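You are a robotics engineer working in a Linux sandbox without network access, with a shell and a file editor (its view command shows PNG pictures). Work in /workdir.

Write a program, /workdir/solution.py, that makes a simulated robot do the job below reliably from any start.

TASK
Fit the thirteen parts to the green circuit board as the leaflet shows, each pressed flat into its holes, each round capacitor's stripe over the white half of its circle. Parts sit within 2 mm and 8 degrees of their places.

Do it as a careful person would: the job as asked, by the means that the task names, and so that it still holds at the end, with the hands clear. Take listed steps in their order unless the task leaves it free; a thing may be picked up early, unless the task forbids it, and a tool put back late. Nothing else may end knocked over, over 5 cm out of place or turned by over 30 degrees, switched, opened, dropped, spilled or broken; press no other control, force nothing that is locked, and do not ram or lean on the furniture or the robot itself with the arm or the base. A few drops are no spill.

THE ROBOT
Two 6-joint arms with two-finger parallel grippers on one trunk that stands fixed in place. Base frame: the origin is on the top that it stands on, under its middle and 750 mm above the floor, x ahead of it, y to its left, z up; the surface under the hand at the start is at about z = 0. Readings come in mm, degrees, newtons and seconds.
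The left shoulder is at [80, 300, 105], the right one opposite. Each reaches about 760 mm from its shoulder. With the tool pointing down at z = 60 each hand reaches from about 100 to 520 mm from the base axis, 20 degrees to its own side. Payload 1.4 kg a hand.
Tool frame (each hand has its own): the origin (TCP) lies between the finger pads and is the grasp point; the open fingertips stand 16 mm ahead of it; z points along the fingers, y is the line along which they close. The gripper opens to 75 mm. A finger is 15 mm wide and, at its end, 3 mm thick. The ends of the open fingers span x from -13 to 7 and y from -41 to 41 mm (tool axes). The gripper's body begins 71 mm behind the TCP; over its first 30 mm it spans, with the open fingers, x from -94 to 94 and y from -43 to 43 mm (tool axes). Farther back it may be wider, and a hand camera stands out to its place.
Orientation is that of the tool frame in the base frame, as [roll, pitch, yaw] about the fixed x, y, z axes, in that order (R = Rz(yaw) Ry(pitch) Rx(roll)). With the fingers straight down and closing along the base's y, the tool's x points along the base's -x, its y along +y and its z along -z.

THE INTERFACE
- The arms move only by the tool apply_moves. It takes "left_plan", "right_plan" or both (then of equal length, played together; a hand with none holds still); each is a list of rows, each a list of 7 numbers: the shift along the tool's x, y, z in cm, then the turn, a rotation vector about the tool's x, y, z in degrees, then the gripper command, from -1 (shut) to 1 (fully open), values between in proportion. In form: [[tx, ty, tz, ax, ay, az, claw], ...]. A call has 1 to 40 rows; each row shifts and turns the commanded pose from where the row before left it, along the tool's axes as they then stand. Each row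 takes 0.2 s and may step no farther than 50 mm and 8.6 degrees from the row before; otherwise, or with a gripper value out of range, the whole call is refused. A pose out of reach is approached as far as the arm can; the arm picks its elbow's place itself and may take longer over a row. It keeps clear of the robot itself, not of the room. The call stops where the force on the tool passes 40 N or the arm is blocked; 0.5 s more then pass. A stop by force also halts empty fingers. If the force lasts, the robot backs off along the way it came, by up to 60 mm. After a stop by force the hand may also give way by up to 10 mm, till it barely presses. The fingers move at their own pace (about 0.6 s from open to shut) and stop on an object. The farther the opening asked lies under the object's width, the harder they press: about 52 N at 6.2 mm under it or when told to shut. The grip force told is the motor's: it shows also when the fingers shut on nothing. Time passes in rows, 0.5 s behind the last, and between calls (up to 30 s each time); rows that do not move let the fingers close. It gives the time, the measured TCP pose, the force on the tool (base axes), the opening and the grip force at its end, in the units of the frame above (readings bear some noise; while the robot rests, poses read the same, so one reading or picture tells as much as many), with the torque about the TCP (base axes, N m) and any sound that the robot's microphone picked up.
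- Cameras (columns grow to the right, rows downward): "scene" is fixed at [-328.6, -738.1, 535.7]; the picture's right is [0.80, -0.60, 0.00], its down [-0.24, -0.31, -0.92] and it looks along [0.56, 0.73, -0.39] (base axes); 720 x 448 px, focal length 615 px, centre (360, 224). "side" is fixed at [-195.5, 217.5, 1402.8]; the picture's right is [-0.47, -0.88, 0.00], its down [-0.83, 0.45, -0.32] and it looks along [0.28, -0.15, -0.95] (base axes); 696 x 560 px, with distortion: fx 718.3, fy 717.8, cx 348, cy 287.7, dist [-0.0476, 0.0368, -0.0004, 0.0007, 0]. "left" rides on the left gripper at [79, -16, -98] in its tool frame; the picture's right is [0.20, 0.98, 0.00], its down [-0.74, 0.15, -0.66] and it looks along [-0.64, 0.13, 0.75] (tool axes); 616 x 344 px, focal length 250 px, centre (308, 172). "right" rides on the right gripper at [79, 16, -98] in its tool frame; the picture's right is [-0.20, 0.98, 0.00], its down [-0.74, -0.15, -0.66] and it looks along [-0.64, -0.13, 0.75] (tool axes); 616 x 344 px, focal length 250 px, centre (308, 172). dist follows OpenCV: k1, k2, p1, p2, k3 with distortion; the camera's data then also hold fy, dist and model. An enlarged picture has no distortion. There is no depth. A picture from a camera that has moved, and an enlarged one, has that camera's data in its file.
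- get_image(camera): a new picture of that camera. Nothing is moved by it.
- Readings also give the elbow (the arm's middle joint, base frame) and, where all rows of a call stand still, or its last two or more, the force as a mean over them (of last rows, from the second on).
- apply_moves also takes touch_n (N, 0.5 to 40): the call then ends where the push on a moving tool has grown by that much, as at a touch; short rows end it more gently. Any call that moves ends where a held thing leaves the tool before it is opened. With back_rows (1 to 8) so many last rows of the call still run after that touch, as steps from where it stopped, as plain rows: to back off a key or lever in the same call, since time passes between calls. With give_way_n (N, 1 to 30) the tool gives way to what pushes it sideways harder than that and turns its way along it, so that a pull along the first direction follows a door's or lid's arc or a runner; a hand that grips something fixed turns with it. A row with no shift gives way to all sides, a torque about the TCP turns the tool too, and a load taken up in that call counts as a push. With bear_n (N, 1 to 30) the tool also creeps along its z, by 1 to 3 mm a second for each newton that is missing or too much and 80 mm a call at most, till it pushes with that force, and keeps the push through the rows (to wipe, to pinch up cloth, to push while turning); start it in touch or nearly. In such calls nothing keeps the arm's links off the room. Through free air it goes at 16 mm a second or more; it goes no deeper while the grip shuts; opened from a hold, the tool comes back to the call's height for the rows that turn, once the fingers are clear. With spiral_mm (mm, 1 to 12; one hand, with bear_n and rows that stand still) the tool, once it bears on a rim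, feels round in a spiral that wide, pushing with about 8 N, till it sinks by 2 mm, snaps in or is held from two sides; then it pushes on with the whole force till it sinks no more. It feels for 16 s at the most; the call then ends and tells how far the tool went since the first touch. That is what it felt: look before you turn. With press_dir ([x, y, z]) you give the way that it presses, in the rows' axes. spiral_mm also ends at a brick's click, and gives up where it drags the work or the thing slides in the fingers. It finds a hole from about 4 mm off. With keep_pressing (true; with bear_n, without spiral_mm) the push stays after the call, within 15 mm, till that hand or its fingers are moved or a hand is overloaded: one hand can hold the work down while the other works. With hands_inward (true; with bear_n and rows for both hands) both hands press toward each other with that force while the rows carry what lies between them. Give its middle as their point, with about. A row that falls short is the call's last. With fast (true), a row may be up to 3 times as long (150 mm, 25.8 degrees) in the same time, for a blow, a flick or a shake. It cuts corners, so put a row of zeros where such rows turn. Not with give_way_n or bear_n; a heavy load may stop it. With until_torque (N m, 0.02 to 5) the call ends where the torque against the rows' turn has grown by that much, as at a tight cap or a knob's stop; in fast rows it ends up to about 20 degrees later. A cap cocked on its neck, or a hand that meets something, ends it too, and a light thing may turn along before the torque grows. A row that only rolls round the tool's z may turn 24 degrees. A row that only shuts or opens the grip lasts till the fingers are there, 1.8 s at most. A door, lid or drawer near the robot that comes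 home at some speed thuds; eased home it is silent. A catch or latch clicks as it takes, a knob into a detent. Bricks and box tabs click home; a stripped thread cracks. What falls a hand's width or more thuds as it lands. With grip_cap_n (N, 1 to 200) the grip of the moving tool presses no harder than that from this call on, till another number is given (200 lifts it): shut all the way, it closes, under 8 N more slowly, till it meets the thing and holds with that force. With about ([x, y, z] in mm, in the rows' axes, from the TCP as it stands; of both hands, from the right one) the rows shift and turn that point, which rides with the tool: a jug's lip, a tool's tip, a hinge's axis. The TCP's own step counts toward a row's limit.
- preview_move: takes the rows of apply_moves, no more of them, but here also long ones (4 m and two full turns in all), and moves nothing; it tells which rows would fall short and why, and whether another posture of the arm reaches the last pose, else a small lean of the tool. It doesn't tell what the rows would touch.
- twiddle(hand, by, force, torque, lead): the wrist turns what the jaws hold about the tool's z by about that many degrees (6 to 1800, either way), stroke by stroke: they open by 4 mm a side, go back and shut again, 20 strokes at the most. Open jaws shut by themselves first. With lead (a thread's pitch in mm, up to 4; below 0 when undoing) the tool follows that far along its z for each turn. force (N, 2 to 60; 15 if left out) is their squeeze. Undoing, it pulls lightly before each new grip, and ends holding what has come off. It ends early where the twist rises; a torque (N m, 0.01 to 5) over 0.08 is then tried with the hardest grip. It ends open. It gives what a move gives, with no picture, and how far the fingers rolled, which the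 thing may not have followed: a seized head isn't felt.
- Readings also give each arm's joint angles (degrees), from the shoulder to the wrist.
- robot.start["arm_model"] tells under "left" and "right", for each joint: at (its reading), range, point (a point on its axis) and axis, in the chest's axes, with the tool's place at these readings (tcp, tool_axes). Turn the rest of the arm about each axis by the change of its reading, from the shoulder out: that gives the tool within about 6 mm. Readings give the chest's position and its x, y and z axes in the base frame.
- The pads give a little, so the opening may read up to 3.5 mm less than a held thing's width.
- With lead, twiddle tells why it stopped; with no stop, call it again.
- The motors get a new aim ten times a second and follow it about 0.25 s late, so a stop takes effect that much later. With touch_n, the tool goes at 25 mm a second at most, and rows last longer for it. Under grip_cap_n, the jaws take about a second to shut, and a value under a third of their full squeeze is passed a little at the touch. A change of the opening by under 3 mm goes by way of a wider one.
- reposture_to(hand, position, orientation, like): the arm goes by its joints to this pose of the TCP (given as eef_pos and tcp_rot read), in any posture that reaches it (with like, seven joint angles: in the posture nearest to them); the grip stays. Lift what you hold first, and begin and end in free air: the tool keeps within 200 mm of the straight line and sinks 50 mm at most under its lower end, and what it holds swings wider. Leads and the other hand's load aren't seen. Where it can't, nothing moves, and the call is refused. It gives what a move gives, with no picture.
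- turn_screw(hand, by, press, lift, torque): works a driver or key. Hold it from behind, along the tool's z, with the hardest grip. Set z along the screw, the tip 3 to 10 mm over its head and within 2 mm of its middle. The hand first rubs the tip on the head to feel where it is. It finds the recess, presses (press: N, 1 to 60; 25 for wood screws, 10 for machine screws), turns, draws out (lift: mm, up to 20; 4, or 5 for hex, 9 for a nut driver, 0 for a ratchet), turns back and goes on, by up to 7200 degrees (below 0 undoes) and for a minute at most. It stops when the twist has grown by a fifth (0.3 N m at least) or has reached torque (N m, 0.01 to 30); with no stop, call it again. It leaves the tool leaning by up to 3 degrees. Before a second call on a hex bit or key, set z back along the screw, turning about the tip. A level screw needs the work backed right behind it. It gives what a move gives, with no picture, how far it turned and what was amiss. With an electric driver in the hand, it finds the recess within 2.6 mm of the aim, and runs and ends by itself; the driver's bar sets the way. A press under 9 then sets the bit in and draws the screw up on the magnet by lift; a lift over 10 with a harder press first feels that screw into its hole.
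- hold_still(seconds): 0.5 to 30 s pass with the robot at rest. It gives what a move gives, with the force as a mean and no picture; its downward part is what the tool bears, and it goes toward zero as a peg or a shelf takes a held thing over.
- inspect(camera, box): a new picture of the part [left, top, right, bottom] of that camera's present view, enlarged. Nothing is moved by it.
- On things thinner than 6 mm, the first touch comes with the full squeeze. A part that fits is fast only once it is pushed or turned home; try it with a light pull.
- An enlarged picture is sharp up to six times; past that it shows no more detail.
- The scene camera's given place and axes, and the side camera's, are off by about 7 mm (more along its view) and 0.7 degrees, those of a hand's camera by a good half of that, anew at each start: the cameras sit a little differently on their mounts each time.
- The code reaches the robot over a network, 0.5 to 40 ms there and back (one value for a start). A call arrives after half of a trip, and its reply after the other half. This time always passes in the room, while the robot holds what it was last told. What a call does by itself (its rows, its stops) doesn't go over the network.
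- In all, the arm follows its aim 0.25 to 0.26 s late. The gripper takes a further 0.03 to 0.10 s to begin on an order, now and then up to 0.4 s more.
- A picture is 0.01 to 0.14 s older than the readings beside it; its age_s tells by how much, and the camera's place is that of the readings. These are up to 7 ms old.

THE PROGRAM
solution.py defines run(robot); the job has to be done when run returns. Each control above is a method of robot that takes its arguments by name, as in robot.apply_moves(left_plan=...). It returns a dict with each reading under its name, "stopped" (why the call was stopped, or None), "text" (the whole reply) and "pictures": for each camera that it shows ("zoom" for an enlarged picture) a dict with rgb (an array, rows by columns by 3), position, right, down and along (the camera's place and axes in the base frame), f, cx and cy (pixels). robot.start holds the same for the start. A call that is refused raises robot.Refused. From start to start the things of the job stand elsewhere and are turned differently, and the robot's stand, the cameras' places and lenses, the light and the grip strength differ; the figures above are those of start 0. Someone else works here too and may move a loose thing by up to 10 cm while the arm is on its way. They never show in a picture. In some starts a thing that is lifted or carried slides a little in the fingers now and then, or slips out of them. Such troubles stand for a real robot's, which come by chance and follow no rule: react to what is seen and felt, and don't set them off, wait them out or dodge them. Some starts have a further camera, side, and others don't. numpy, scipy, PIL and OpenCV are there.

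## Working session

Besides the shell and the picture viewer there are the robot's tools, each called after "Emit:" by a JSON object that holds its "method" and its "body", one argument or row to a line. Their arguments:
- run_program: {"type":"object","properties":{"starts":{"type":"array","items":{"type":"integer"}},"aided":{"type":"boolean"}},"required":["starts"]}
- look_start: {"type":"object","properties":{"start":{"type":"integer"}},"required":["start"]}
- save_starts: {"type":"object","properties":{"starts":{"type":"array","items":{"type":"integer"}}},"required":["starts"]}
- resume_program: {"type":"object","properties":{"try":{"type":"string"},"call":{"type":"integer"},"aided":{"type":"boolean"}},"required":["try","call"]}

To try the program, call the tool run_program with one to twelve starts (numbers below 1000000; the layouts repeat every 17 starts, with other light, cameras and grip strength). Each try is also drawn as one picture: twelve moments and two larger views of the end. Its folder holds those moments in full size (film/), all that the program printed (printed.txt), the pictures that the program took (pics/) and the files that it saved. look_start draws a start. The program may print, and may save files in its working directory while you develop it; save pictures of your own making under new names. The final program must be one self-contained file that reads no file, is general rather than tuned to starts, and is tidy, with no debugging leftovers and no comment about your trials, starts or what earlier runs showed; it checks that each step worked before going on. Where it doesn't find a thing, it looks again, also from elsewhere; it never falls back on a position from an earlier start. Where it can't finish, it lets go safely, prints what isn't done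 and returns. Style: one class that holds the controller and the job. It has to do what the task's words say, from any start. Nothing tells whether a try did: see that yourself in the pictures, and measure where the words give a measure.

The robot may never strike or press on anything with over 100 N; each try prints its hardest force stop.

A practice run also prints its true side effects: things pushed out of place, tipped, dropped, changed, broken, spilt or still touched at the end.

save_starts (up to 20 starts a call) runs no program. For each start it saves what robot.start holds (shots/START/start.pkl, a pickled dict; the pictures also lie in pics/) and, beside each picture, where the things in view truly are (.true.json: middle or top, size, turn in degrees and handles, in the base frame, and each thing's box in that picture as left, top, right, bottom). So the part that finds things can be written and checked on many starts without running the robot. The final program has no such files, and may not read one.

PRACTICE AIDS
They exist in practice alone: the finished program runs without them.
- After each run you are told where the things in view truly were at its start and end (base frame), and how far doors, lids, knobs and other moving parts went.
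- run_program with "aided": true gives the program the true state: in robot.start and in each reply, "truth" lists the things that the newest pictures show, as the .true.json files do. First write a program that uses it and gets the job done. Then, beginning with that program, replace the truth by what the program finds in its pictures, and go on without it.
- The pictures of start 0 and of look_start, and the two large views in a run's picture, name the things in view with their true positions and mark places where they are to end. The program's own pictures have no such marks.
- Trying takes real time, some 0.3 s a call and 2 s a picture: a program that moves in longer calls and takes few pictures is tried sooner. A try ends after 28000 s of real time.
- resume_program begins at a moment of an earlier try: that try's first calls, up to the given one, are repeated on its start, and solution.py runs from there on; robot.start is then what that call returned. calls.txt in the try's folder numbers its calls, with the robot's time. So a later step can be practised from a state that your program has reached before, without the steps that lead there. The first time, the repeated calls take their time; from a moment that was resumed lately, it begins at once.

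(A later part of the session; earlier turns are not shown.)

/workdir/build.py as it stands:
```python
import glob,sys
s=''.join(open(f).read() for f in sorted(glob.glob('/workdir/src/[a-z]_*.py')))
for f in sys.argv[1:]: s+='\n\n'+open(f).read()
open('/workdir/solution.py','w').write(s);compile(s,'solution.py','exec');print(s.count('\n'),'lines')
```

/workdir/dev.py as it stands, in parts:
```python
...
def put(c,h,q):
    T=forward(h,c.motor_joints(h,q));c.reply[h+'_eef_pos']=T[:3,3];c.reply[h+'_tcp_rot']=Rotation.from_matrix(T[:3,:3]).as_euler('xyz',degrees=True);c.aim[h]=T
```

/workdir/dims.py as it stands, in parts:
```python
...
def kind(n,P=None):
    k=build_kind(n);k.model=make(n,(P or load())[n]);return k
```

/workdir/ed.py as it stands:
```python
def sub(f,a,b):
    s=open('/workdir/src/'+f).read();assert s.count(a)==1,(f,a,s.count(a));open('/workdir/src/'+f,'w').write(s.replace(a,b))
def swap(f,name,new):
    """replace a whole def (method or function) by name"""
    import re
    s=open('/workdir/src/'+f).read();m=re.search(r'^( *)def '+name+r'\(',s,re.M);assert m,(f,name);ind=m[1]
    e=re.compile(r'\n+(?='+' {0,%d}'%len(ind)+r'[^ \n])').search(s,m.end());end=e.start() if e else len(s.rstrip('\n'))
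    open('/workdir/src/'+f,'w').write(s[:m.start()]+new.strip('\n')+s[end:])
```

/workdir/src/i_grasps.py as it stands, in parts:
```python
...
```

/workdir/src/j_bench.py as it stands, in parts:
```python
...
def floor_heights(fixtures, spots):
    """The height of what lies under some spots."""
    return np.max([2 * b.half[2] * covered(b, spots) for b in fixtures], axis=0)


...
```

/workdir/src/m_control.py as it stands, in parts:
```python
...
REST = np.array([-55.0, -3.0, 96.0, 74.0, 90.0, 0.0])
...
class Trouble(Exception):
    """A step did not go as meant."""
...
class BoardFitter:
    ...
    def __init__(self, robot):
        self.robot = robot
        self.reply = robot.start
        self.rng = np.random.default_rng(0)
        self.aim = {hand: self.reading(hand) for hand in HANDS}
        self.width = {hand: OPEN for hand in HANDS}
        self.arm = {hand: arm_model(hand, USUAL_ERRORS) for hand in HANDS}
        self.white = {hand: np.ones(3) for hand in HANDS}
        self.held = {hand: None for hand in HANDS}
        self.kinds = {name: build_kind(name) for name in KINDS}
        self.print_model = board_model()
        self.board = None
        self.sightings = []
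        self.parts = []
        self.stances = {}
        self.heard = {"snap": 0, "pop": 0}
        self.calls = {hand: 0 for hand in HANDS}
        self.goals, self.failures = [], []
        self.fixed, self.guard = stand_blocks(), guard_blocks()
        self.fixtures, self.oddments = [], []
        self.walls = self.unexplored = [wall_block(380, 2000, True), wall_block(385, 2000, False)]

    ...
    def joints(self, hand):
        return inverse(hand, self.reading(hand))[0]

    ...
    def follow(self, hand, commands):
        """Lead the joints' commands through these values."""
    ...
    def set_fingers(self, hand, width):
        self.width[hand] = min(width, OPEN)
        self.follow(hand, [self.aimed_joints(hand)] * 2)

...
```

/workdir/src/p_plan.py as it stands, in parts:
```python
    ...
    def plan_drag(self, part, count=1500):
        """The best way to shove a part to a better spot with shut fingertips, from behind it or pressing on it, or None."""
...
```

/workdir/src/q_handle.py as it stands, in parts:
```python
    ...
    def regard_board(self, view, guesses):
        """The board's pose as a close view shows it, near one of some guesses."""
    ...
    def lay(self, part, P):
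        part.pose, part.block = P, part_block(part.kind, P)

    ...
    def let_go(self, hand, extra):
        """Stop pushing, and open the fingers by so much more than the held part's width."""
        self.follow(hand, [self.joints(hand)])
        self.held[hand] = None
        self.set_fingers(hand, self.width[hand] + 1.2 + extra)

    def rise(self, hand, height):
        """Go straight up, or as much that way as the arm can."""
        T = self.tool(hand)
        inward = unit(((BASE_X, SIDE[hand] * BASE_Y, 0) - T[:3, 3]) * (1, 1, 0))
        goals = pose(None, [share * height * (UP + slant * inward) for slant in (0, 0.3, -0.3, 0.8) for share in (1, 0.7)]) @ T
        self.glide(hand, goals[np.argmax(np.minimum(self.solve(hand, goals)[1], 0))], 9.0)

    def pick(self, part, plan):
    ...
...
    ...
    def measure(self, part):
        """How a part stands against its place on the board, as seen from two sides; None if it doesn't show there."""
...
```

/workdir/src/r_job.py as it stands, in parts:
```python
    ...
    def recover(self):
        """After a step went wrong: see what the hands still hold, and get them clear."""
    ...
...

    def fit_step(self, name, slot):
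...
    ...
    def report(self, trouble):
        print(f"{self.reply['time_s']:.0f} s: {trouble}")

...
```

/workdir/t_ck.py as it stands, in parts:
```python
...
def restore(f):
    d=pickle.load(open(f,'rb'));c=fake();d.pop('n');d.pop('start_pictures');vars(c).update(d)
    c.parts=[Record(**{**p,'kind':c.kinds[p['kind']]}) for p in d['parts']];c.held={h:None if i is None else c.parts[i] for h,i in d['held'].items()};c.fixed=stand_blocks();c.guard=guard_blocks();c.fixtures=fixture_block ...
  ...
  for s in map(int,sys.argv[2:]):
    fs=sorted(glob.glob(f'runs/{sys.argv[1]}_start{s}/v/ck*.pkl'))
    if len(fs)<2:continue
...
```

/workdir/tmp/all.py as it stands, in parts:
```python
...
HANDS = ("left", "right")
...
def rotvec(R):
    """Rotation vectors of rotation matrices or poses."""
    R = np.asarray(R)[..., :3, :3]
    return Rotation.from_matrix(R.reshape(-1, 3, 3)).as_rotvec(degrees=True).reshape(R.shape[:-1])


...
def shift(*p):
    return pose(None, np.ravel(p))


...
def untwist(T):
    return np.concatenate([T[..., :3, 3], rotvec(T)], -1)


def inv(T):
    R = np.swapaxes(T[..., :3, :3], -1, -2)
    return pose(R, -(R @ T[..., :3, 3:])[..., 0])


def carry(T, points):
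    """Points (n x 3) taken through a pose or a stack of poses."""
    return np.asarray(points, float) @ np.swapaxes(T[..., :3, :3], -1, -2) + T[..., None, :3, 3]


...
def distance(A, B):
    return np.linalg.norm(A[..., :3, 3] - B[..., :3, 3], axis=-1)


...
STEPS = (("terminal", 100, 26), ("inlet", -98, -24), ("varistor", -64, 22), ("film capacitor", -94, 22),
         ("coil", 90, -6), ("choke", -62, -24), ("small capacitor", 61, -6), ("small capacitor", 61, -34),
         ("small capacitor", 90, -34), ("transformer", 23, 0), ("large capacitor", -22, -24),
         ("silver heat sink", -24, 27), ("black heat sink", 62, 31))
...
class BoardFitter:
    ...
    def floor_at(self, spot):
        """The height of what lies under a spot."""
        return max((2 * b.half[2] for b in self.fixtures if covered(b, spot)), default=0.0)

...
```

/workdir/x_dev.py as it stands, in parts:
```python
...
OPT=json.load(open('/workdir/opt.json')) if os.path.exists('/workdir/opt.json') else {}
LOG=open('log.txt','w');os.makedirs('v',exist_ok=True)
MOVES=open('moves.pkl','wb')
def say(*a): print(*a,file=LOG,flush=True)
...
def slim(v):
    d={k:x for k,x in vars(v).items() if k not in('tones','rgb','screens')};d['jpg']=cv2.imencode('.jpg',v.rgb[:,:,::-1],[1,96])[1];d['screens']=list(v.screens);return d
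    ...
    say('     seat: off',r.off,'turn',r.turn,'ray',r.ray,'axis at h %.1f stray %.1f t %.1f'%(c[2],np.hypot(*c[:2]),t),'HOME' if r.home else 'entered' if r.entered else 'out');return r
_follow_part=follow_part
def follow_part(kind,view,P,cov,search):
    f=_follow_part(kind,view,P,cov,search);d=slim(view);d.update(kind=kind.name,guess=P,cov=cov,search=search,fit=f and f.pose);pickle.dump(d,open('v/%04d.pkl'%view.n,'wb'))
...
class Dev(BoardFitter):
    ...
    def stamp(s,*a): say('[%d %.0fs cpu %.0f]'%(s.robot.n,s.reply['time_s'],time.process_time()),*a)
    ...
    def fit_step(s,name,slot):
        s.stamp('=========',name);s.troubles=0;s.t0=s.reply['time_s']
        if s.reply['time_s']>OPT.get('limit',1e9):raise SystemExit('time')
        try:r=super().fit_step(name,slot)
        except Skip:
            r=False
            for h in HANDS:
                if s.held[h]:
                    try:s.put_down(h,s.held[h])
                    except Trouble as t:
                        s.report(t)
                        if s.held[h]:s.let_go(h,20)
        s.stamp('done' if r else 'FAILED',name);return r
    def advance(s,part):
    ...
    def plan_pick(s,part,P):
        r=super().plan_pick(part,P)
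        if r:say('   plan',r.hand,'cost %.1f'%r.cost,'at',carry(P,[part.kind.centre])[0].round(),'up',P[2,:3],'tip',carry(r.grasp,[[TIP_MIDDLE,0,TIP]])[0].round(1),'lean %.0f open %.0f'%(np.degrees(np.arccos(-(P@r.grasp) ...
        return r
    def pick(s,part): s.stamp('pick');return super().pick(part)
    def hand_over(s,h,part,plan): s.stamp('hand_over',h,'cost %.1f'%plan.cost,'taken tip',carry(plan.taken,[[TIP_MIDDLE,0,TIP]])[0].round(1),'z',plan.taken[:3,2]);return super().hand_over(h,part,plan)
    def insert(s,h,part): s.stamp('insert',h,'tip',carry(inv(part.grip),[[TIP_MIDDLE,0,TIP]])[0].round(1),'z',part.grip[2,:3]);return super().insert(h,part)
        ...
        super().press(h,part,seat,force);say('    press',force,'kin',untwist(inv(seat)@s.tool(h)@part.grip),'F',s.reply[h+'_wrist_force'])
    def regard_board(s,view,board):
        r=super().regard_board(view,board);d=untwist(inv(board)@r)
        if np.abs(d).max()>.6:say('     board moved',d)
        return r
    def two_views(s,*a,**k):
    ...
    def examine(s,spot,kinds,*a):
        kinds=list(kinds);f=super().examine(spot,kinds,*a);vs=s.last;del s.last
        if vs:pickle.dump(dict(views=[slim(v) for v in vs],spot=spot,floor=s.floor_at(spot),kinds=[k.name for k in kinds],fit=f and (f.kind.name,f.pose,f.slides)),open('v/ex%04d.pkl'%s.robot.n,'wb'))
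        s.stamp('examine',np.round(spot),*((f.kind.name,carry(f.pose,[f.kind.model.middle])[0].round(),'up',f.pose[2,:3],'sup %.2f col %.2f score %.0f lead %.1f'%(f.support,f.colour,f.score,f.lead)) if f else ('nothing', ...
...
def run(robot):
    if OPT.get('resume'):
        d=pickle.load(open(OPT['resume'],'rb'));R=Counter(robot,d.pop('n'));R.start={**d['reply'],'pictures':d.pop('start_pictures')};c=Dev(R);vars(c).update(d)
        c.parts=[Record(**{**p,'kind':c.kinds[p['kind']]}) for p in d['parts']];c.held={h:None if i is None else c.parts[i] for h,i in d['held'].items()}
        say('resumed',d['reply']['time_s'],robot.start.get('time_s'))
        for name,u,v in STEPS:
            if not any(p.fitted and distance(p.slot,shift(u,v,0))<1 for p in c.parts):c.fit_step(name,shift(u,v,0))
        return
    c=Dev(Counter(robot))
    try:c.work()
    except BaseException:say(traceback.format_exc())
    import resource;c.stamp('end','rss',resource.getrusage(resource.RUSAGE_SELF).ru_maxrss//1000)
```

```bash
        self.dock(hand, self.hover_for(hand, T, back), T, (2.0, 1.3, 1.2))
        self.grasp(hand, part, P)
        part.handovers = 0
        for height in (30, 55):
            self.rise(hand, height)
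            self.check_hold(hand)
            if distance(self.tool(hand), T) > 10:
                return self.regard_held(hand, part, 1.2)
        self.let_go(hand, 7)
        self.lay(part, P)
        raise Missing(f"the {kind.name} is stuck")

    def drag(self, part, plan):
        """Shove a part along the bench; stop where it catches on something."""
        hand, dip = plan.hand, shift(0, 0, -plan.dip)
        self.rest(OTHER[hand])
        self.width[hand] = 0.0
        hover = self.hover_for(hand, plan.start, self.lift_for(hand, plan.start))
        self.approach(hand, hover, plan.start)
        self.failures.append((hand, plan.start))
        self.dock(hand, hover, plan.start, (2.5, 2.5, 2.0))
        part.sure = False
        self.glide(hand, dip @ plan.start)
        for T in blend(plan.start, plan.end, np.linspace(0, 1, int(distance(plan.start, plan.end) / 20) + 2)[1:]):
            self.glide(hand, dip @ T, 4.0)
            if distance(self.tool(hand), T) > 12:
                break
        self.lay(part, shift(plan.step + (self.tool(hand) - plan.end)[:3, 3] * (1, 1, 0)) @ part.pose)
        self.glide(hand, shift(4 * UP - 4 * unit(plan.step)) @ self.tool(hand))
        self.rise(hand, 40)

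    def hand_over(self, giver, part, plan):
        taker, kind = OTHER[giver], part.kind
        self.rest(taker)
        grip = part.grip
        self.goals.append((giver, self.tool_at(giver, plan.joints)))
        self.travel(giver, plan.joints)
        P = self.regard_held(giver, part)
        if distance(grip, part.grip) > 1.5 or angle_between(grip, part.grip) > 12:
            return
        self.width[taker] = float(grasp_width(kind, plan.taken)) + 12
        self.approach(taker, P @ plan.taken @ shift(0, 0, -48), P @ plan.taken)
        covariance = doubts(np.eye(4), (2.5, 2.5, 2.5), (1.5, 1.5, 1.5))
        seen = self.regard(taker, part, P, covariance, 9)
        self.glide(taker, seen @ unrolled(kind, seen, P) @ plan.taken @ shift(0, 0, -22))
        seen = self.regard(taker, part, P, covariance, 9)
        T = seen @ unrolled(kind, seen, P) @ plan.taken
        self.dock(taker, self.hover_for(taker, T, -16 * T[:3, 2]), T, (1.2, 1.2, 1.2))
        self.grasp(taker, part, seen)
        self.held[giver] = None
        self.set_fingers(giver, self.width[giver] + 13)
        self.glide(taker, self.tool(taker) @ shift(0, 0, -45), 8.0)
        part.handovers += 1
        self.check_hold(taker)
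        self.regard_held(taker, part, 1.2)

    def put_down(self, hand, part, count=3000):
        """Lay a held part on a free spot of the bench, as near to a resting pose as the grip allows."""
        kind = part.kind
        spots = self.rng.uniform((100, -450, 0), (420, 450, 0), (count, 3))
        R = axis_rot(2, self.rng.uniform(0, 360, count)) @ TOOL_DOWN @ axis_rot(1, self.rng.uniform(-40, 40, count))
        T = pose(R, spots - R @ carry(part.grip, [kind.centre])[0])
        part_low = carry(T @ part.grip, np.r_[kind.body, kind.tips])[..., 2].min(1)
        low = np.minimum(part_low, carry(T, finger_skin(round(self.width[hand]))[:, :3])[..., 2].min(1) - 1)
        T[:, 2, 3] -= low
        P = T @ part.grip
        tilt = np.degrees(np.arccos(np.clip(P[:, 2, :3] @ kind.rests[:, 2, :3].T, -1, 1))).min(1)
        cost = self.spot_cost(part, spots) + tilt / 10 + (part_low - low) / 4 + np.abs(spots[:, 1]) / 120
        cost += self.pose_cost(hand, part, shift(0, 0, 3) @ T, np.full(count, self.width[hand] + 12))
        cost[floor_heights(self.fixtures, spots) > 0] = np.inf
        k = np.argmin(cost)
        if not np.isfinite(cost[k]):
            raise Trouble(f"no free spot for the {kind.name}")
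        self.rest(OTHER[hand])
        self.approach(hand, shift(0, 0, 35) @ T[k], T[k])
        self.glide(hand, shift(0, 0, -2) @ T[k], 6.0)
        self.let_go(hand, 12)
        self.lay(part, P[k])
        part.sure = False
        self.rise(hand, 45)

    # ------------------------------------------------------------ fitting a held part

    def line_up(self, hand, part, seat, bias):
        """Poise the pins so that the shoulder alone can lower them into their holes.

        Joints stick and slip on small moves, so the hand comes in anew until it lands well. Gives the shoulder's way to go.
        """
        kind = part.kind
        q = self.solve(hand, seat @ shift(0, 0, PIN_LENGTH) @ inv(part.grip))[0]

        def tips(q):
            return carry(inv(seat) @ self.tool_at(hand, q) @ part.grip, kind.tips)

        sink = (tips(q) - tips(q + SHOULDER))[:, 2].mean()
        poised = self.tool_at(hand, q - SHOULDER * 4.5 / sink)
        hover = self.hover_for(hand, poised, 9 * UP)
        for attempt in range(12):
            self.glide(hand, hover)
            self.glide(hand, poised, 5.0, bias)
            way = tips(self.true_joints(hand))[:, 2].min() / sink
            landing = tips(self.true_joints(hand) + SHOULDER * way)
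            if np.linalg.norm((landing - kind.tips)[:, :2], axis=1).max() < 0.45 + 0.06 * attempt:
                break
            bias[:] = np.clip(bias + max(0.7 - 0.1 * attempt, 0.35) * self.joint_miss(hand, poised), -1.5, 1.5)
        return way + 2.0 / sink

    def press(self, hand, part, seat, force):
        """Lead the joints so that they push a held part down with a force once it is at its seat."""
        q = self.solve(hand, seat @ inv(part.grip))[0]
        lead = push_leads(hand, q, part.grip[:3, 3], -force * UP)
        goal = self.motor_joints(hand, q, -lead) + lead
        self.follow(hand, np.linspace(self.aimed_joints(hand), goal, 5)[[1, 2, 3, 4, 4]])

    def push_home(self, hand, part, board, slot, snaps):
        """Press harder and harder while the pins are seen to go in; True if the part snaps home or looks it."""
        for force in PUSHES:
            self.press(hand, part, board @ slot, force)
            if self.heard["snap"] > snaps:
                if force > PUSHES[0]:
                    return True
                continue
            seen, P, eye = self.regard_both(hand, part, board, slot)
            state = seating(part.kind, seen @ slot, P, eye)
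            if not (state.entered if force == PUSHES[0] else state.deep):
                break
            if force == PUSHES[-1] and state.home:
                return True
        part.grip = inv(self.tool(hand)) @ shift(state.to_surface) @ self.tool(hand) @ part.grip
        return False

    def insert(self, hand, part):
        kind = part.kind
        slot = part.slot @ kind.symmetries[np.argmin(self.slot_costs(hand, part, inv(part.grip)[None]))]
        self.rest(OTHER[hand])
        T = self.board @ slot @ inv(part.grip)
        self.approach(hand, shift(0, 0, 45) @ T, T)
        board = self.regard_both(hand, part, self.board)[0]
        bias = np.zeros(6)
        for attempt in range(8):
            self.resume(hand, after=40)
            self.glide(hand, board @ slot @ shift(0, 0, 16) @ inv(part.grip), 7.0)
            self.check_hold(hand)
            board = self.regard_both(hand, part, board)[0]
            doubt = shift(*self.rng.normal(size=2) * 0.4 * (attempt > 3), 0)
            way = self.line_up(hand, part, board @ slot @ doubt, bias)
            start, snaps = self.aimed_joints(hand), self.heard["snap"]
            way += (self.joints(hand) - start + friction_lag(hand, start)) @ SHOULDER
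            self.follow(hand, start + SHOULDER * np.linspace(0, way, 5)[1:, None])
            if self.push_home(hand, part, board, slot, snaps):
                return self.release(hand, part, slot, self.heard["snap"] > snaps)
            self.follow(hand, [self.joints(hand)])
            self.rise(hand, 14)
        self.rise(hand, 25)
        part.shown = False
        raise Trouble(f"the {kind.name} did not go into its holes")

    def release(self, hand, part, slot, snapped):
        """Let go of a part that sits in its holes, and get clear of it."""
        T, width = self.tool(hand), self.width[hand] + 6
        spare = skin_gaps(T[None], width, [p.block for p in self.parts if p.block])[0]
        self.let_go(hand, 5 + np.clip(2 * (spare - 2), 0, 6))
        self.lay(part, self.board @ slot)
        part.seat, part.snapped, part.fitted, part.sure = slot, snapped, True, False
        self.goals = []
        self.rise(hand, 12 + carry(part.pose, part.kind.body)[:, 2].max() - carry(T, [[0, 0, TIP]])[0, 2])

    def measure(self, part):
        """How a part stands against its place on the board, as seen from two sides; None if it doesn't show there."""
        kind, seat = part.kind, self.board @ part.seat
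        middle = carry(seat, [kind.model.middle])[0]
        views = self.two_views(middle, 100)
        for view in views:
            fingers = view.screens
            back = self.board @ inv(self.regard_board(self.screen(view), [self.board]))
            view.camera, view.screens, view.doubt = back @ view.camera, [(back @ T, pack) for T, pack in fingers], 0.15
        maps = [cue_maps(self.screen(view, part), middle, kind.model.radius + 8) for view in views]
        prior, slides = belief(seat, doubts(seat, (2, 2, 3), (5, 5, 8))), np.zeros((len(views), 2))
        fit = best_fit(polish(kind.model, seat @ shift(0, 0, lift), views, maps, stages + FINE, prior, slides)
                       for lift, stages in ((0, FINE[:1]), (0, WIDE), (PIN_LENGTH, WIDE)))
        if fit and kind.striped:
            fit = settle_roll(kind, fit, views, maps)
        if not convincing(fit):
            return None
        return inv(seat) @ fit.pose @ (np.eye(4) if kind.striped else unrolled(kind, fit.pose, seat))

    def verify(self, part):
        """Count a part as loose again if two looks agree that it doesn't sit flat and straight in its place."""
        for _ in range(2):
            found = self.measure(part)
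            if found is not None and sits_well(found):
                part.sure = True
                return
        part.sure = found is not None or part.snapped
        if found is not None or not part.snapped:
            part.fitted = False
            self.lay(part, part.pose if found is None else self.board @ part.seat @ found)
            raise Trouble(f"the {part.kind.name} doesn't sit well")
EOF
cat > src/r_job.py <<'EOF'

    # ------------------------------------------------------------ the job

    def take(self, part):
        """Pick a loose part up, or shove it to where that is easier."""
        plan = self.plan_pick(part, part.pose)
        on_board = covered(self.fixtures[2], part.pose[:3, 3])
        shove = None if on_board or (plan and plan.cost < HOPELESS) else self.plan_drag(part)
        if shove:
            self.drag(part, shove)
        elif plan:
            self.pick(part, plan)
        else:
            raise Missing(f"no hand can take the {part.kind.name}")

    def bring(self, hand, part):
        """Take a held part one step on toward its place."""
        grasp = inv(part.grip)[None]
        direct = self.slot_costs(hand, part, grasp).min() + hold_cost(part.kind, grasp)[0].clip(0, 5)
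        handover = self.plan_handover(hand, part, grasp, np.zeros(1)) if direct > 4 and part.handovers < 2 else None
        if part.strikes > 3:
            self.put_down(hand, part)
        elif handover and handover.cost + 2 * part.handovers < direct:
            self.hand_over(hand, part, handover)
        elif not np.isfinite(direct):
            self.put_down(hand, part)
        elif not part.shown and (part.kind.round or part.strikes):
            self.present(hand, part)
        else:
            self.insert(hand, part)

    def find_again(self, part):
        self.forget(part)
        spot = carry(part.pose, [part.kind.centre])[0]
        fit = self.examine(spot, [part.kind], 8.0)
        if fit:
            self.take_in(fit)
        else:
            self.survey(spot)
            self.comb_board(spot, 90)

    def advance(self, part):
        hand = self.holder(part)
        if hand:
            self.bring(hand, part)
        elif part.fitted:
            self.verify(part)
        elif part.sure:
            self.take(part)
        else:
            self.find_again(part)

    def recover(self):
        """After a step went wrong: see what the hands still hold, and get them clear."""
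        self.failures += self.goals
        for hand in sorted(HANDS, key=lambda hand: bool(self.held[hand])):
            with suppress(Trouble):
                self.check_hold(hand)
            with suppress(Trouble):
                if not self.held[hand] and distance(self.tool(hand), self.tool(OTHER[hand])) < 60:
                    self.glide(hand, self.tool(hand) @ shift(0, 0, -35))
                elif self.height(hand, self.true_joints(hand)) < CRUISE - 10:
                    self.rise(hand, 40)

    def occupant(self, slot):
        return next((part for part in self.parts if part.fitted and distance(part.slot, slot) < 1), None)

    def fit_step(self, name, slot):
        """Fit one part of a kind to a place and see that it sits there; False if that fails again and again."""
        self.failures, patience = [], 60.0
        while patience > 0:
            self.goals, part = [], self.occupant(slot)
            if part and part.sure:
                return True
            loose = (part for part in self.parts if part.kind.name == name and not part.fitted)
            part = part or min(loose, key=lambda part: (not self.holder(part), distance(part.pose, self.board @ slot)), default=None)
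            patience -= 1 if part else 15
            try:
                if part:
                    part.slot = slot
                    self.advance(part)
                else:
                    self.survey()
                    if patience < 40:
                        self.comb_board(self.board[:3, 3], np.inf)
            except Trouble as trouble:
                self.report(trouble)
                if part and self.holder(part):
                    part.strikes += 0.4 if isinstance(trouble, NoWay) else 1
                elif part and isinstance(trouble, Missing):
                    part.sure = False
                self.recover()
        return False

    def report(self, trouble):
        print(f"{self.reply['time_s']:.0f} s: {trouble}")

    def persist(self, action, *arguments):
        """Do something, with up to two more tries; False if none works."""
        for _ in range(3):
            self.goals = []
            try:
                action(*arguments)
                return True
            except Trouble as trouble:
                self.report(trouble)
                self.recover()
        return False

    def prepare(self):
        self.find_board()
        for hand in HANDS:
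            self.calibrate(hand)
            self.white[hand] = grey_tint(self.look(hand).rgb)
        self.fixtures = fixture_blocks(self.board)

    def empty_hands(self):
        for hand in HANDS:
            if self.held[hand]:
                self.put_down(hand, self.held[hand])

    def work(self):
        steps = [(name, shift(u, v, 0)) for name, u, v in STEPS]
        if self.persist(self.withdraw) and self.persist(self.prepare):
            for count in range(1, len(steps) + 1):
                pops = self.heard["pop"]
                self.fit_step(*steps[count - 1])
                self.persist(self.empty_hands)
                if self.heard["pop"] > pops:
                    for name, slot in (step for step in steps[:count - 1] if self.occupant(step[1])):
                        self.occupant(slot).sure = self.occupant(slot).snapped = False
                        self.fit_step(name, slot)
        for hand in HANDS:
            self.persist(self.rest, hand)
        undone = [name for name, slot in steps if not self.occupant(slot)]
        print("Not fitted: " + ", ".join(undone) if undone else "All parts are fitted.")


def run(robot):
    BoardFitter(robot).work()
EOF
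python3 - <<'EOF'
import sys;sys.path.insert(0,'/workdir')
from ed import *
sub('e_search.py','''def convincing(fit):
    """Whether a fit shows a part that was expected there."""
    return bool(fit) and fit.support + 0.2 * max(fit.colour, 0) > 0.44''','''def convincing(fit, least=0.44):
    """Whether a fit shows a part that was expected there."""
    return bool(fit) and fit.support + 0.2 * max(fit.colour, 0) > least''')
sub('c_parts.py','''round=is_round, body=body, tips=tips, balls=balls,
                  model=''','''round=is_round, striped=is_round and not either_way,
                  body=body, tips=tips, balls=balls, model=''')
sub('c_parts.py','''model=part_model(name), twins=shift(centre) @ twins @ shift(-centre),''','''model=part_model(name), twins=shift(centre) @ twins @ shift(-centre),''')
sub('n_calibrate.py','''        for hand in HANDS:
            back =''','''        for hand in HANDS:
            self.resume(hand)
            back =''')
open('/workdir/src/i_grasps.py','a').write('''

def sits_well(found):
    """Whether a part that has this pose against its seat is flat on the board and straight in its place."""
    turned = rotvec(found)
    return np.hypot(*found[:2, 3]) < 1.5 and found[2, 3] < 1.2 and np.hypot(*turned[:2]) < 4.5 and abs(turned[2]) < 5.5
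''')
EOF
cat t_v.py; python3 build.py && python3 -c "import solution"
```

```text
from t_ex import *
KS={}
def kind_of(n):
    if n not in KS:KS[n]=build_kind(n)
    return KS[n]
def getv(run,s,n):
    d=pickle.load(open(f'runs/{run}_start{s}/v/{n:04d}.pkl','rb'));v=load_view(d);v.k=kind_of(d['kind']);return v
def tile(v,T,label,S=270,draw=True,pad=1.25):
    im=overlay(v.k.model,T,v,S=S,pad=pad,draw=draw);cv2.putText(im,label,(3,14),0,.45,(0,255,255),1);return im
if __name__=='__main__':
    ims=[]
    for a in sys.argv[2:]:
        s,n=map(int,a.split(':'));v=getv(sys.argv[1],s,n);T=v.fit if v.fit is not None else v.guess
        ims+=[tile(v,T,a,draw=False),tile(v,T,v.kind)]
    mont(ims,'tmp/a.png',4 if len(ims)<=16 else 6)
2575 lines
```

```bash
cd /workdir && python3 - <<'EOF'
from ed import *
sub('r_job.py','(part.kind.round or part.strikes)','(part.kind.round or part.strikes >= 1)')
sub('m_control.py','self.walls = self.unexplored = ','self.walls = ')
sub('q_handle.py','''        self.held[giver] = None
        self.set_fingers(giver''','''        self.held[giver] = None
        self.follow(giver, [self.joints(giver)])
        self.set_fingers(giver''')
sub('q_handle.py','''        self.held[giver] = None
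        self.follow(giver, [self.joints(giver)])
        self.set_fingers(giver, self.width[giver] + 13)
''','''        self.let_go(giver, 12)
''')
sub('q_handle.py','''        part.handovers = 0
        for height in (30, 55):
            self.rise(hand, height)
''','''        part.handovers, pops = 0, self.heard["pop"]
        for height in (30, 55):
            self.rise(hand, height)
            self.heard["pop"] = pops
''')
swap('q_handle.py','verify','''
    def verify(self, part):
        """Count a part as loose again unless one of two looks shows it flat and straight in its place."""
        findings = []
        for _ in range(2):
            found = self.measure(part)
            if found is not None:
                findings.append(found)
                if sits_well(found):
                    part.sure = True
                    return
        part.sure = bool(findings) or part.snapped
        if findings or not part.snapped:
            part.fitted = False
            self.lay(part, self.board @ part.seat @ findings[-1] if findings else part.pose)
            raise Trouble(f"the {part.kind.name} doesn't sit well")
''')
s=open('x_dev.py').read()
def r(a,b):
    global s
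    assert s.count(a)==1,a;s=s.replace(a,b)
r('''LOG=open(''','''OPT.update(OPT.get(os.getcwd().split('start')[-1],{}))
LOG=open(''')
r('''    def pick(s,part): s.stamp('pick');return super().pick(part)
''','''    def pick(s,part,plan): s.stamp('pick');return super().pick(part,plan)
    def take(s,part):
        if OPT.get('drag') and not getattr(s,'dragged',None)==s.t0:
            s.dragged=s.t0;p=s.plan_drag(part)
            if p:return s.drag(part,p)
        return super().take(part)
    def bring(s,h,part):
        if OPT.get('put') and not getattr(s,'putted',None)==s.t0:
            s.putted=s.t0;return s.put_down(h,part)
        return super().bring(h,part)
    def drag(s,part,p):
        s.stamp('drag',p.hand,'cost %.1f'%p.cost,'from',carry(part.pose,[part.kind.centre])[0].round(),'step',p.step.round(),'dip',p.dip,'lean %.0f'%np.degrees(np.arccos(-p.start[2,2])));super().drag(part,p);say('    dragged to',carry(part.pose,[part.kind.centre])[0].round())
    def present(s,h,part):
        s.stamp('present',h);g=part.grip;super().present(h,part);say('    PRESENTED turn',rotvec(inv(g)@part.grip))
''')
r('''_follow_part=follow_part
''','''_settle_roll=settle_roll
def settle_roll(kind,fit,views,maps):
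    r=_settle_roll(kind,fit,views,maps);pickle.dump(dict(views=[slim(v) for v in views],kind=kind.name,first=fit.pose,slides=fit.slides,fit=r and r.pose),open('v/ro%04d.pkl'%views[-1].n,'wb'))
    if r:say('     roll #%d'%views[-1].n,rotvec(inv(fit.pose)@r.pose),'sup %.2f col %.2f'%(r.support,r.colour),'slides',r.slides.ravel())
    return r
_follow_part=follow_part
''')
r('''    def regard_board(s,view,board):
        r=super().regard_board(view,board);d=untwist(inv(board)@r)
        if np.abs(d).max()>.6:say('     board moved',d)
''','''    def regard_board(s,view,guesses):
        try:r=super().regard_board(view,guesses)
        except Trouble:
            pickle.dump(dict(view=slim(view),guesses=guesses),open('v/bo%04d.pkl'%view.n,'wb'));raise
        d=untwist(inv(guesses[0])@r)
        if np.abs(d).max()>1.5:say('     board moved',d)
''')
r('s.floor_at(spot)','floor_heights(s.fixtures,spot)')
r('''        s.stamp('=========',name)''','''        if name not in OPT.get('only',[name]):return False
        s.stamp('=========',name)''')
r('''        except Skip:
            r=False
            for h in HANDS:
                if s.held[h]:
                    try:s.put_down(h,s.held[h])
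                    except Trouble as t:
                        s.report(t)
                        if s.held[h]:s.let_go(h,20)
''','''        except Skip:r=False
        except Exception:say(traceback.format_exc());r=False;s.recover()
''')
r('''            if not any(p.fitted and distance(p.slot,shift(u,v,0))<1 for p in c.parts):c.fit_step(name,shift(u,v,0))
''','''            if not (c.occupant(shift(u,v,0)) and c.occupant(shift(u,v,0)).sure):c.fit_step(name,shift(u,v,0));c.persist(c.empty_hands)
''')
open('x_dev.py','w').write(s)
EOF
cat > t_dr.py <<'EOF'
from t_ck import *
import time
for s in map(int,sys.argv[2:]):
    fs=sorted(glob.glob(f'runs/{sys.argv[1]}_start{s}/v/ck*.pkl'));c=restore(fs[1])
    for h in HANDS:put(c,h,REST)
    for p in c.parts:
        p.slot=next(shift(u,v,0) for n,u,v in STEPS if n==p.kind.name);r=c.plan_pick(p,p.pose)
        if not r or r.cost>15:
            t=time.time();d=c.plan_drag(p);t=time.time()-t
            r2=d and c.plan_pick(p,shift(d.step)@p.pose)
            print(s,p.kind.name,carry(p.pose,[p.kind.centre])[0].round(),r and round(r.cost,1),'drag',d and (d.hand,round(d.cost,1),d.step.round(),d.dip,round(np.degrees(np.arccos(-d.start[2,2])))),'then',r2 and round(r2.cost,1),'%.1fs'%t)
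EOF
export OMP_NUM_THREADS=1; python3 t_dr.py 022 36 37 38 39 40
```

```text
36 silver heat sink [155. 342.   5.] None drag ('left', np.float64(10.2), array([-17.,  98.,   0.]), np.float64(0.0), 6) then 3.1 0.1s
37 film capacitor [372. 255.   5.] 18.4 drag ('left', np.float64(6.2), array([  4., -20.,   0.]), np.float64(0.0), 28) then 18.4 0.1s
37 terminal [325. -21.   5.] None drag ('left', np.float64(9.1), array([-17.,  10.,   0.]), np.float64(9.0), 1) then 9.3 0.1s
38 silver heat sink [367. 564.   7.] 15.8 drag ('left', np.float64(10.3), array([ -4., -20.,   0.]), np.float64(0.0), 14) then 16.6 0.1s
38 coil [180. 398.   7.] 15.7 drag ('left', np.float64(4.6), array([-20.,   0.,   0.]), np.float64(0.0), 5) then 14.4 0.1s
38 varistor [144. 745.   1.] 17.4 drag ('left', np.float64(4.1), array([-24., -66.,   0.]), np.float64(0.0), 21) then 17.4 0.1s
38 choke [302. 784.  10.] 15.1 drag ('left', np.float64(13.3), array([-75.,  28.,   0.]), np.float64(0.0), 37) then 14.6 0.1s
38 film capacitor [319. 816.   2.] None drag ('left', np.float64(15.8), array([-75.,  28.,   0.]), np.float64(9.0), 32) then 19.6 0.0s
39 black heat sink [ 384. -152.   11.] 16.2 drag ('right', np.float64(4.3), array([ 11., -69.,   0.]), np.float64(0.0), 2) then 10.4 0.1s
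39 varistor [173. 262.   3.] 18.5 drag ('left', np.float64(7.5), array([ 4., 20.,  0.]), np.float64(0.0), 13) then 17.6 0.2s
40 varistor [363.  76.   3.] None drag ('left', np.float64(7.0), array([19.,  7.,  0.]), np.float64(0.0), 13) then 9.0 0.1s
40 small capacitor [345. -13.   5.] 18.2 drag ('right', np.float64(7.8), array([ 25., -43.,   0.]), np.float64(9.0), 2) then 2.6 0.1s
40 small capacitor [ 111. -230.    7.] 22.8 drag ('right', np.float64(8.8), array([-50.,  87.,   0.]), np.float64(0.0), 18) then 5.1 0.2s
```

```bash
cd /workdir && cat > opt.json <<'EOF'
{"troubles":8,"step_limit":300,"limit":760,
"36":{"only":["coil","small capacitor","silver heat sink"]},
"37":{"only":["terminal","coil","large capacitor","black heat sink"]},
"38":{"only":["film capacitor","large capacitor","black heat sink"]},
"39":{"only":["varistor","coil","large capacitor","silver heat sink"],"drag":1,"put":1},
"40":{"only":["varistor","small capacitor"]},
"35":{"only":["inlet","large capacitor","silver heat sink","black heat sink"]}}
EOF
python3 build.py x_dev.py
```

```text
2725 lines
```

Emit:
{"method": "run_program", "body": {
  "starts": [35,36,37,38,39,40],
  "aided": true
}}

```text
start 35: the program ran to its end; ended at 665 s after 572 calls; force stops 0; side effects: none; picture: runs/025_start35/film.png
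truly, at the start (base frame, mm): black mains inlet middle [130.0, 220.0, 8.0], turned 17.0 degrees; yellow film capacitor middle [289.0, 259.0, 19.0], turned -145.0 degrees; blue varistor middle [118.0, 167.0, 4.0], turned -98.0 degrees; mains choke middle [231.0, 442.0, 14.0], turned 34.0 degrees; large black capacitor middle [334.0, 457.0, 18.0], turned 60.0 degrees; silver heat sink middle [373.0, 77.0, 7.0], turned -52.0 degrees; yellow transformer middle [149.0, 113.0, 17.0], turned -10.0 degrees; black heat sink middle [403.0, -250.0, 7.0], turned -84.0 degrees; green terminal block middle [360.0, -43.0, 6.0], turned 132.0 degrees; copper rod coil middle [145.0, -212.0, 7.0], turned 174.0 degrees; small green capacitor middle [106.0, -6.0, 6.0], turned 156.0 degrees; small green capacitor middle [318.0, -106.0, 6.0], turned 75.0 degrees; small green capacitor middle [157.0, -9.0, 6.0], turned -99.0 degrees; small spares box middle [448.0, 335.0, 51.0], turned -90.0 degrees; small spares box middle [445.0, 335.0, 17.0], turned -92.0 degrees; small spares box middle [445.0, 399.0, 51.0], turned -91.0 degrees
truly, at the end (base frame, mm): black mains inlet middle [130.0, 220.0, 8.0], turned 17.0 degrees; yellow film capacitor middle [289.0, 259.0, 19.0], turned -145.0 degrees; blue varistor middle [118.0, 167.0, 4.0], turned -98.0 degrees; mains choke middle [231.0, 442.0, 14.0], turned 34.0 degrees; large black capacitor middle [251.0, 52.0, 36.0], turned -90.0 degrees; silver heat sink middle [302.0, 54.0, 36.0], turned -90.0 degrees; yellow transformer middle [149.0, 113.0, 17.0], turned -10.0 degrees; black heat sink middle [306.0, -32.0, 36.0], turned -90.0 degrees; green terminal block middle [360.0, -43.0, 6.0], turned 132.0 degrees; copper rod coil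 middle [145.0, -212.0, 7.0], turned 174.0 degrees; small green capacitor middle [106.0, -6.0, 6.0], turned 156.0 degrees; small green capacitor middle [318.0, -106.0, 6.0], turned 75.0 degrees; small green capacitor middle [157.0, -9.0, 6.0], turned -99.0 degrees; yellow-label adapter lead middle [249.0, -481.0, 4.0]; yellow-label wall adapter middle [346.0, -454.0, 13.0], turned -94.0 degrees; red-label wall adapter middle [346.0, -589.0, 13.0], turned -87.0 degrees
Not fitted: terminal, inlet, varistor, film capacitor, coil, choke, small capacitor, small capacitor, small capacitor, transformer

start 36: the program ran to its end; ended at 903 s after 731 calls; force stops 0; side effects: none; picture: runs/025_start36/film.png
truly, at the start (base frame, mm): black mains inlet middle [175.0, 190.0, 8.0], turned -130.0 degrees; yellow film capacitor middle [149.0, 37.0, 5.0], turned -178.0 degrees; blue varistor middle [339.0, 540.0, 4.0], turned -155.0 degrees; mains choke middle [241.0, 522.0, 14.0], turned 36.0 degrees; large black capacitor middle [167.0, 263.0, 13.0], turned -2.0 degrees; silver heat sink middle [157.0, 340.0, 7.0], turned -118.0 degrees; yellow transformer middle [70.0, 483.0, 17.0], turned -121.0 degrees; black heat sink middle [342.0, -208.0, 10.0], turned 92.0 degrees; green terminal block middle [355.0, -6.0, 6.0], turned 106.0 degrees; copper rod coil middle [188.0, 45.0, 7.0], turned 98.0 degrees; small green capacitor middle [103.0, -79.0, 6.0], turned -171.0 degrees; small green capacitor middle [146.0, -210.0, 6.0], turned -84.0 degrees; small green capacitor middle [260.0, -274.0, 6.0], turned 175.0 degrees; yellow-label wall adapter middle [346.0, -354.0, 13.0], turned -94.0 degrees; leaflet middle [482.0, 157.0, 133.0], turned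 -90.0 degrees; yellow-ring barrel plug middle [352.0, -413.0, 6.0], turned -94.0 degrees
truly, at the end (base frame, mm): black mains inlet middle [175.0, 190.0, 8.0], turned -130.0 degrees; yellow film capacitor middle [149.0, 37.0, 5.0], turned -178.0 degrees; blue varistor middle [339.0, 540.0, 4.0], turned -155.0 degrees; mains choke middle [241.0, 522.0, 14.0], turned 36.0 degrees; large black capacitor middle [167.0, 263.0, 13.0], turned -2.0 degrees; silver heat sink middle [157.0, 340.0, 7.0], turned -118.0 degrees; yellow transformer middle [70.0, 483.0, 17.0], turned -121.0 degrees; black heat sink middle [342.0, -208.0, 10.0], turned 92.0 degrees; green terminal block middle [355.0, -6.0, 6.0], turned 106.0 degrees; copper rod coil middle [120.0, 115.0, 7.0], turned -92.0 degrees; small green capacitor middle [269.0, 69.0, 32.0], turned -90.0 degrees; small green capacitor middle [130.0, -37.0, 6.0], turned 152.0 degrees; small green capacitor middle [260.0, -274.0, 6.0], turned 175.0 degrees; small spares box middle [445.0, 499.0, 51.0], turned -91.0 degrees; small spares box middle [451.0, 563.0, 51.0], turned -92.0 degrees; small spares box middle [448.0, 435.0, 51.0], turned -90.0 degrees

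start 37: the program ran to its end; ended at 764 s after 634 calls; force stops 0; side effects: none; picture: runs/025_start37/film.png
truly, at the start (base frame, mm): black mains inlet middle [222.0, 277.0, 8.0], turned -111.0 degrees; yellow film capacitor middle [374.0, 252.0, 5.0], turned 157.0 degrees; blue varistor middle [313.0, 417.0, 18.0], turned 91.0 degrees; mains choke middle [279.0, 539.0, 14.0], turned 66.0 degrees; large black capacitor middle [140.0, 141.0, 18.0], turned -15.0 degrees; silver heat sink middle [120.0, 429.0, 7.0], turned -154.0 degrees; yellow transformer middle [269.0, 274.0, 20.0], turned 91.0 degrees; black heat sink middle [249.0, -224.0, 7.0], turned 11.0 degrees; green terminal block middle [322.0, -23.0, 6.0], turned -7.0 degrees; copper rod coil middle [143.0, 48.0, 7.0], turned -126.0 degrees; small green capacitor middle [157.0, -245.0, 6.0], turned 165.0 degrees; small green capacitor middle [142.0, -26.0, 6.0], turned 4.0 degrees; small green capacitor middle [383.0, -237.0, 6.0], turned -77.0 degrees; yellow-label wall adapter middle [346.0, -354.0, 13.0], turned -94.0 degrees; small spares box middle [448.0, 435.0, 51.0], turned -90.0 degrees; yellow-ring barrel plug middle [352.0, -413.0, 6.0], turned -94.0 degrees
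truly, at the end (base frame, mm): black mains inlet middle [222.0, 277.0, 8.0], turned -111.0 degrees; yellow film capacitor middle [374.0, 252.0, 5.0], turned 157.0 degrees; blue varistor middle [313.0, 417.0, 18.0], turned 91.0 degrees; mains choke middle [279.0, 539.0, 14.0], turned 66.0 degrees; large black capacitor middle [251.0, 152.0, 36.0], turned -89.0 degrees; silver heat sink middle [120.0, 429.0, 7.0], turned -154.0 degrees; yellow transformer middle [269.0, 274.0, 20.0], turned 91.0 degrees; black heat sink middle [306.0, 68.0, 36.0], turned -90.0 degrees; green terminal block middle [280.0, -20.0, 6.0], turned 13.0 degrees; copper rod coil middle [269.0, 40.0, 31.0], turned 87.0 degrees; small green capacitor middle [157.0, -245.0, 6.0], turned 165.0 degrees; small green capacitor middle [142.0, -26.0, 6.0], turned 4.0 degrees; small green capacitor middle [383.0, -237.0, 6.0], turned -77.0 degrees; red-label wall adapter middle [346.0, -489.0, 13.0], turned -87.0 degrees; yellow-label adapter lead middle [249.0, -381.0, 4.0]; yellow-ring barrel plug middle [352.0, -413.0, 6.0], turned -94.0 degrees
Not fitted: terminal, inlet, varistor, film capacitor, choke, small capacitor, small capacitor, small capacitor, transformer, silver heat sink

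start 38: the program ran to its end; ended at 664 s after 533 calls; force stops 0; side effects: none; picture: runs/025_start38/film.png
truly, at the start (base frame, mm): black mains inlet middle [82.0, 627.0, 8.0], turned -133.0 degrees; yellow film capacitor middle [320.0, 818.0, 5.0], turned 108.0 degrees; blue varistor middle [145.0, 747.0, 4.0], turned 81.0 degrees; mains choke middle [301.0, 786.0, 12.0], turned 168.0 degrees; large black capacitor middle [87.0, 781.0, 18.0], turned -8.0 degrees; silver heat sink middle [368.0, 567.0, 7.0], turned -48.0 degrees; yellow transformer middle [339.0, 633.0, 27.0], turned 180.0 degrees; black heat sink middle [132.0, 470.0, 7.0], turned 51.0 degrees; green terminal block middle [427.0, 49.0, 6.0], turned 116.0 degrees; copper rod coil middle [185.0, 403.0, 7.0], turned -52.0 degrees; small green capacitor middle [436.0, 191.0, 6.0], turned -18.0 degrees; small green capacitor middle [266.0, 23.0, 6.0], turned 91.0 degrees; small green capacitor middle [216.0, 15.0, 6.0], turned -165.0 degrees; red-label wall adapter middle [346.0, -189.0, 13.0], turned -87.0 degrees; yellow-ring barrel plug middle [352.0, -113.0, 6.0], turned -94.0 degrees; burn-in chart middle [609.0, -180.0, 94.0], turned -90.0 degrees
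truly, at the end (base frame, mm): black mains inlet middle [82.0, 627.0, 8.0], turned -133.0 degrees; yellow film capacitor middle [297.0, 524.0, 29.0], turned -91.0 degrees; blue varistor middle [145.0, 747.0, 4.0], turned 81.0 degrees; mains choke middle [297.0, 769.0, 12.0], turned -178.0 degrees; large black capacitor middle [251.0, 452.0, 36.0], turned -90.0 degrees; silver heat sink middle [368.0, 567.0, 7.0], turned -48.0 degrees; yellow transformer middle [339.0, 633.0, 27.0], turned 180.0 degrees; black heat sink middle [306.0, 368.0, 36.0], turned -90.0 degrees; green terminal block middle [427.0, 49.0, 6.0], turned 116.0 degrees; copper rod coil middle [185.0, 403.0, 7.0], turned -52.0 degrees; small green capacitor middle [436.0, 191.0, 6.0], turned -18.0 degrees; small green capacitor middle [266.0, 23.0, 6.0], turned 91.0 degrees; small green capacitor middle [216.0, 15.0, 6.0], turned -165.0 degrees; leaflet middle [494.0, 436.0, 133.0], turned -90.0 degrees; small spares box middle [448.0, 735.0, 51.0], turned -90.0 degrees; small spares box middle [445.0, 735.0, 17.0], turned -92.0 degrees
Not fitted: terminal, inlet, varistor, coil, choke, small capacitor, small capacitor, small capacitor, transformer, silver heat sink

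start 39: the program ran to its end; ended at 797 s after 643 calls; force stops 2, the hardest at 48 N; side effects: none; picture: runs/025_start39/film.png
truly, at the start (base frame, mm): black mains inlet middle [335.0, 479.0, 20.0], turned -173.0 degrees; yellow film capacitor middle [288.0, 328.0, 5.0], turned 91.0 degrees; blue varistor middle [169.0, 265.0, 4.0], turned 117.0 degrees; mains choke middle [195.0, 210.0, 14.0], turned 109.0 degrees; large black capacitor middle [110.0, 399.0, 18.0], turned 30.0 degrees; silver heat sink middle [196.0, 545.0, 7.0], turned -138.0 degrees; yellow transformer middle [133.0, 198.0, 17.0], turned 174.0 degrees; black heat sink middle [386.0, -147.0, 11.0], turned -139.0 degrees; green terminal block middle [153.0, -158.0, 6.0], turned 71.0 degrees; copper rod coil middle [208.0, -166.0, 7.0], turned -86.0 degrees; small green capacitor middle [261.0, -246.0, 6.0], turned -120.0 degrees; small green capacitor middle [218.0, 38.0, 6.0], turned 137.0 degrees; small green capacitor middle [119.0, 90.0, 6.0], turned 12.0 degrees; yellow-label wall adapter middle [346.0, -304.0, 13.0], turned -94.0 degrees; yellow-ring barrel plug middle [352.0, -363.0, 6.0], turned -94.0 degrees; leaflet middle [506.0, 190.0, 133.0], turned -90.0 degrees
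truly, at the end (base frame, mm): black mains inlet middle [335.0, 479.0, 20.0], turned -173.0 degrees; yellow film capacitor middle [288.0, 328.0, 5.0], turned 91.0 degrees; blue varistor middle [169.0, 265.0, 4.0], turned 117.0 degrees; mains choke middle [195.0, 210.0, 14.0], turned 109.0 degrees; large black capacitor middle [110.0, 399.0, 18.0], turned 30.0 degrees; silver heat sink middle [302.0, 204.0, 36.0], turned -90.0 degrees; yellow transformer middle [133.0, 198.0, 17.0], turned 174.0 degrees; black heat sink middle [386.0, -147.0, 11.0], turned -139.0 degrees; green terminal block middle [153.0, -158.0, 6.0], turned 71.0 degrees; copper rod coil middle [269.0, 90.0, 31.0], turned 90.0 degrees; small green capacitor middle [261.0, -246.0, 6.0], turned -120.0 degrees; small green capacitor middle [218.0, 38.0, 6.0], turned 137.0 degrees; small green capacitor middle [119.0, 90.0, 6.0], turned 12.0 degrees; red-label wall adapter middle [346.0, -439.0, 13.0], turned -87.0 degrees; yellow-label adapter lead middle [249.0, -331.0, 4.0]; yellow-ring barrel plug middle [352.0, -363.0, 6.0], turned -94.0 degrees
Not fitted: terminal, inlet, varistor, film capacitor, choke, small capacitor, small capacitor, small capacitor, transformer, large capacitor, black heat sink

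start 40: the program ran to its end; ended at 856 s after 657 calls; force stops 0; side effects: none; picture: runs/025_start40/film.png
truly, at the start (base frame, mm): black mains inlet middle [229.0, 305.0, 8.0], turned -77.0 degrees; yellow film capacitor middle [36.0, 73.0, 5.0], turned -109.0 degrees; blue varistor middle [372.0, 77.0, 4.0], turned 179.0 degrees; mains choke middle [159.0, -53.0, 14.0], turned -15.0 degrees; large black capacitor middle [101.0, -48.0, 18.0], turned -36.0 degrees; silver heat sink middle [354.0, 308.0, 7.0], turned 69.0 degrees; yellow transformer middle [334.0, 152.0, 27.0], turned -80.0 degrees; black heat sink middle [130.0, -395.0, 7.0], turned 124.0 degrees; green terminal block middle [127.0, 23.0, 6.0], turned 52.0 degrees; copper rod coil middle [134.0, -182.0, 7.0], turned 163.0 degrees; small green capacitor middle [350.0, -10.0, 6.0], turned -148.0 degrees; small green capacitor middle [431.0, -313.0, 6.0], turned -54.0 degrees; small green capacitor middle [115.0, -229.0, 6.0], turned -43.0 degrees; small spares box middle [445.0, 299.0, 51.0], turned -91.0 degrees; small spares box middle [448.0, 235.0, 51.0], turned -90.0 degrees; small spares box middle [451.0, 363.0, 51.0], turned -92.0 degrees
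truly, at the end (base frame, mm): black mains inlet middle [229.0, 305.0, 8.0], turned -77.0 degrees; yellow film capacitor middle [36.0, 73.0, 5.0], turned -109.0 degrees; blue varistor middle [126.0, 94.0, 4.0], turned 14.0 degrees; mains choke middle [159.0, -53.0, 14.0], turned -15.0 degrees; large black capacitor middle [101.0, -48.0, 18.0], turned -36.0 degrees; silver heat sink middle [354.0, 308.0, 7.0], turned 69.0 degrees; yellow transformer middle [334.0, 152.0, 27.0], turned -80.0 degrees; black heat sink middle [130.0, -395.0, 7.0], turned 124.0 degrees; green terminal block middle [127.0, 23.0, 6.0], turned 52.0 degrees; copper rod coil middle [134.0, -182.0, 7.0], turned 163.0 degrees; small green capacitor middle [257.0, -105.0, 28.0], turned 79.0 degrees; small green capacitor middle [431.0, -313.0, 6.0], turned -54.0 degrees; small green capacitor middle [241.0, -131.0, 32.0], turned -88.0 degrees; leaflet middle [508.0, -51.0, 133.0], turned -91.0 degrees; small spares box middle [445.0, 491.0, 51.0], turned -89.0 degrees; small spares box middle [448.0, 427.0, 51.0], turned -88.0 degrees
```

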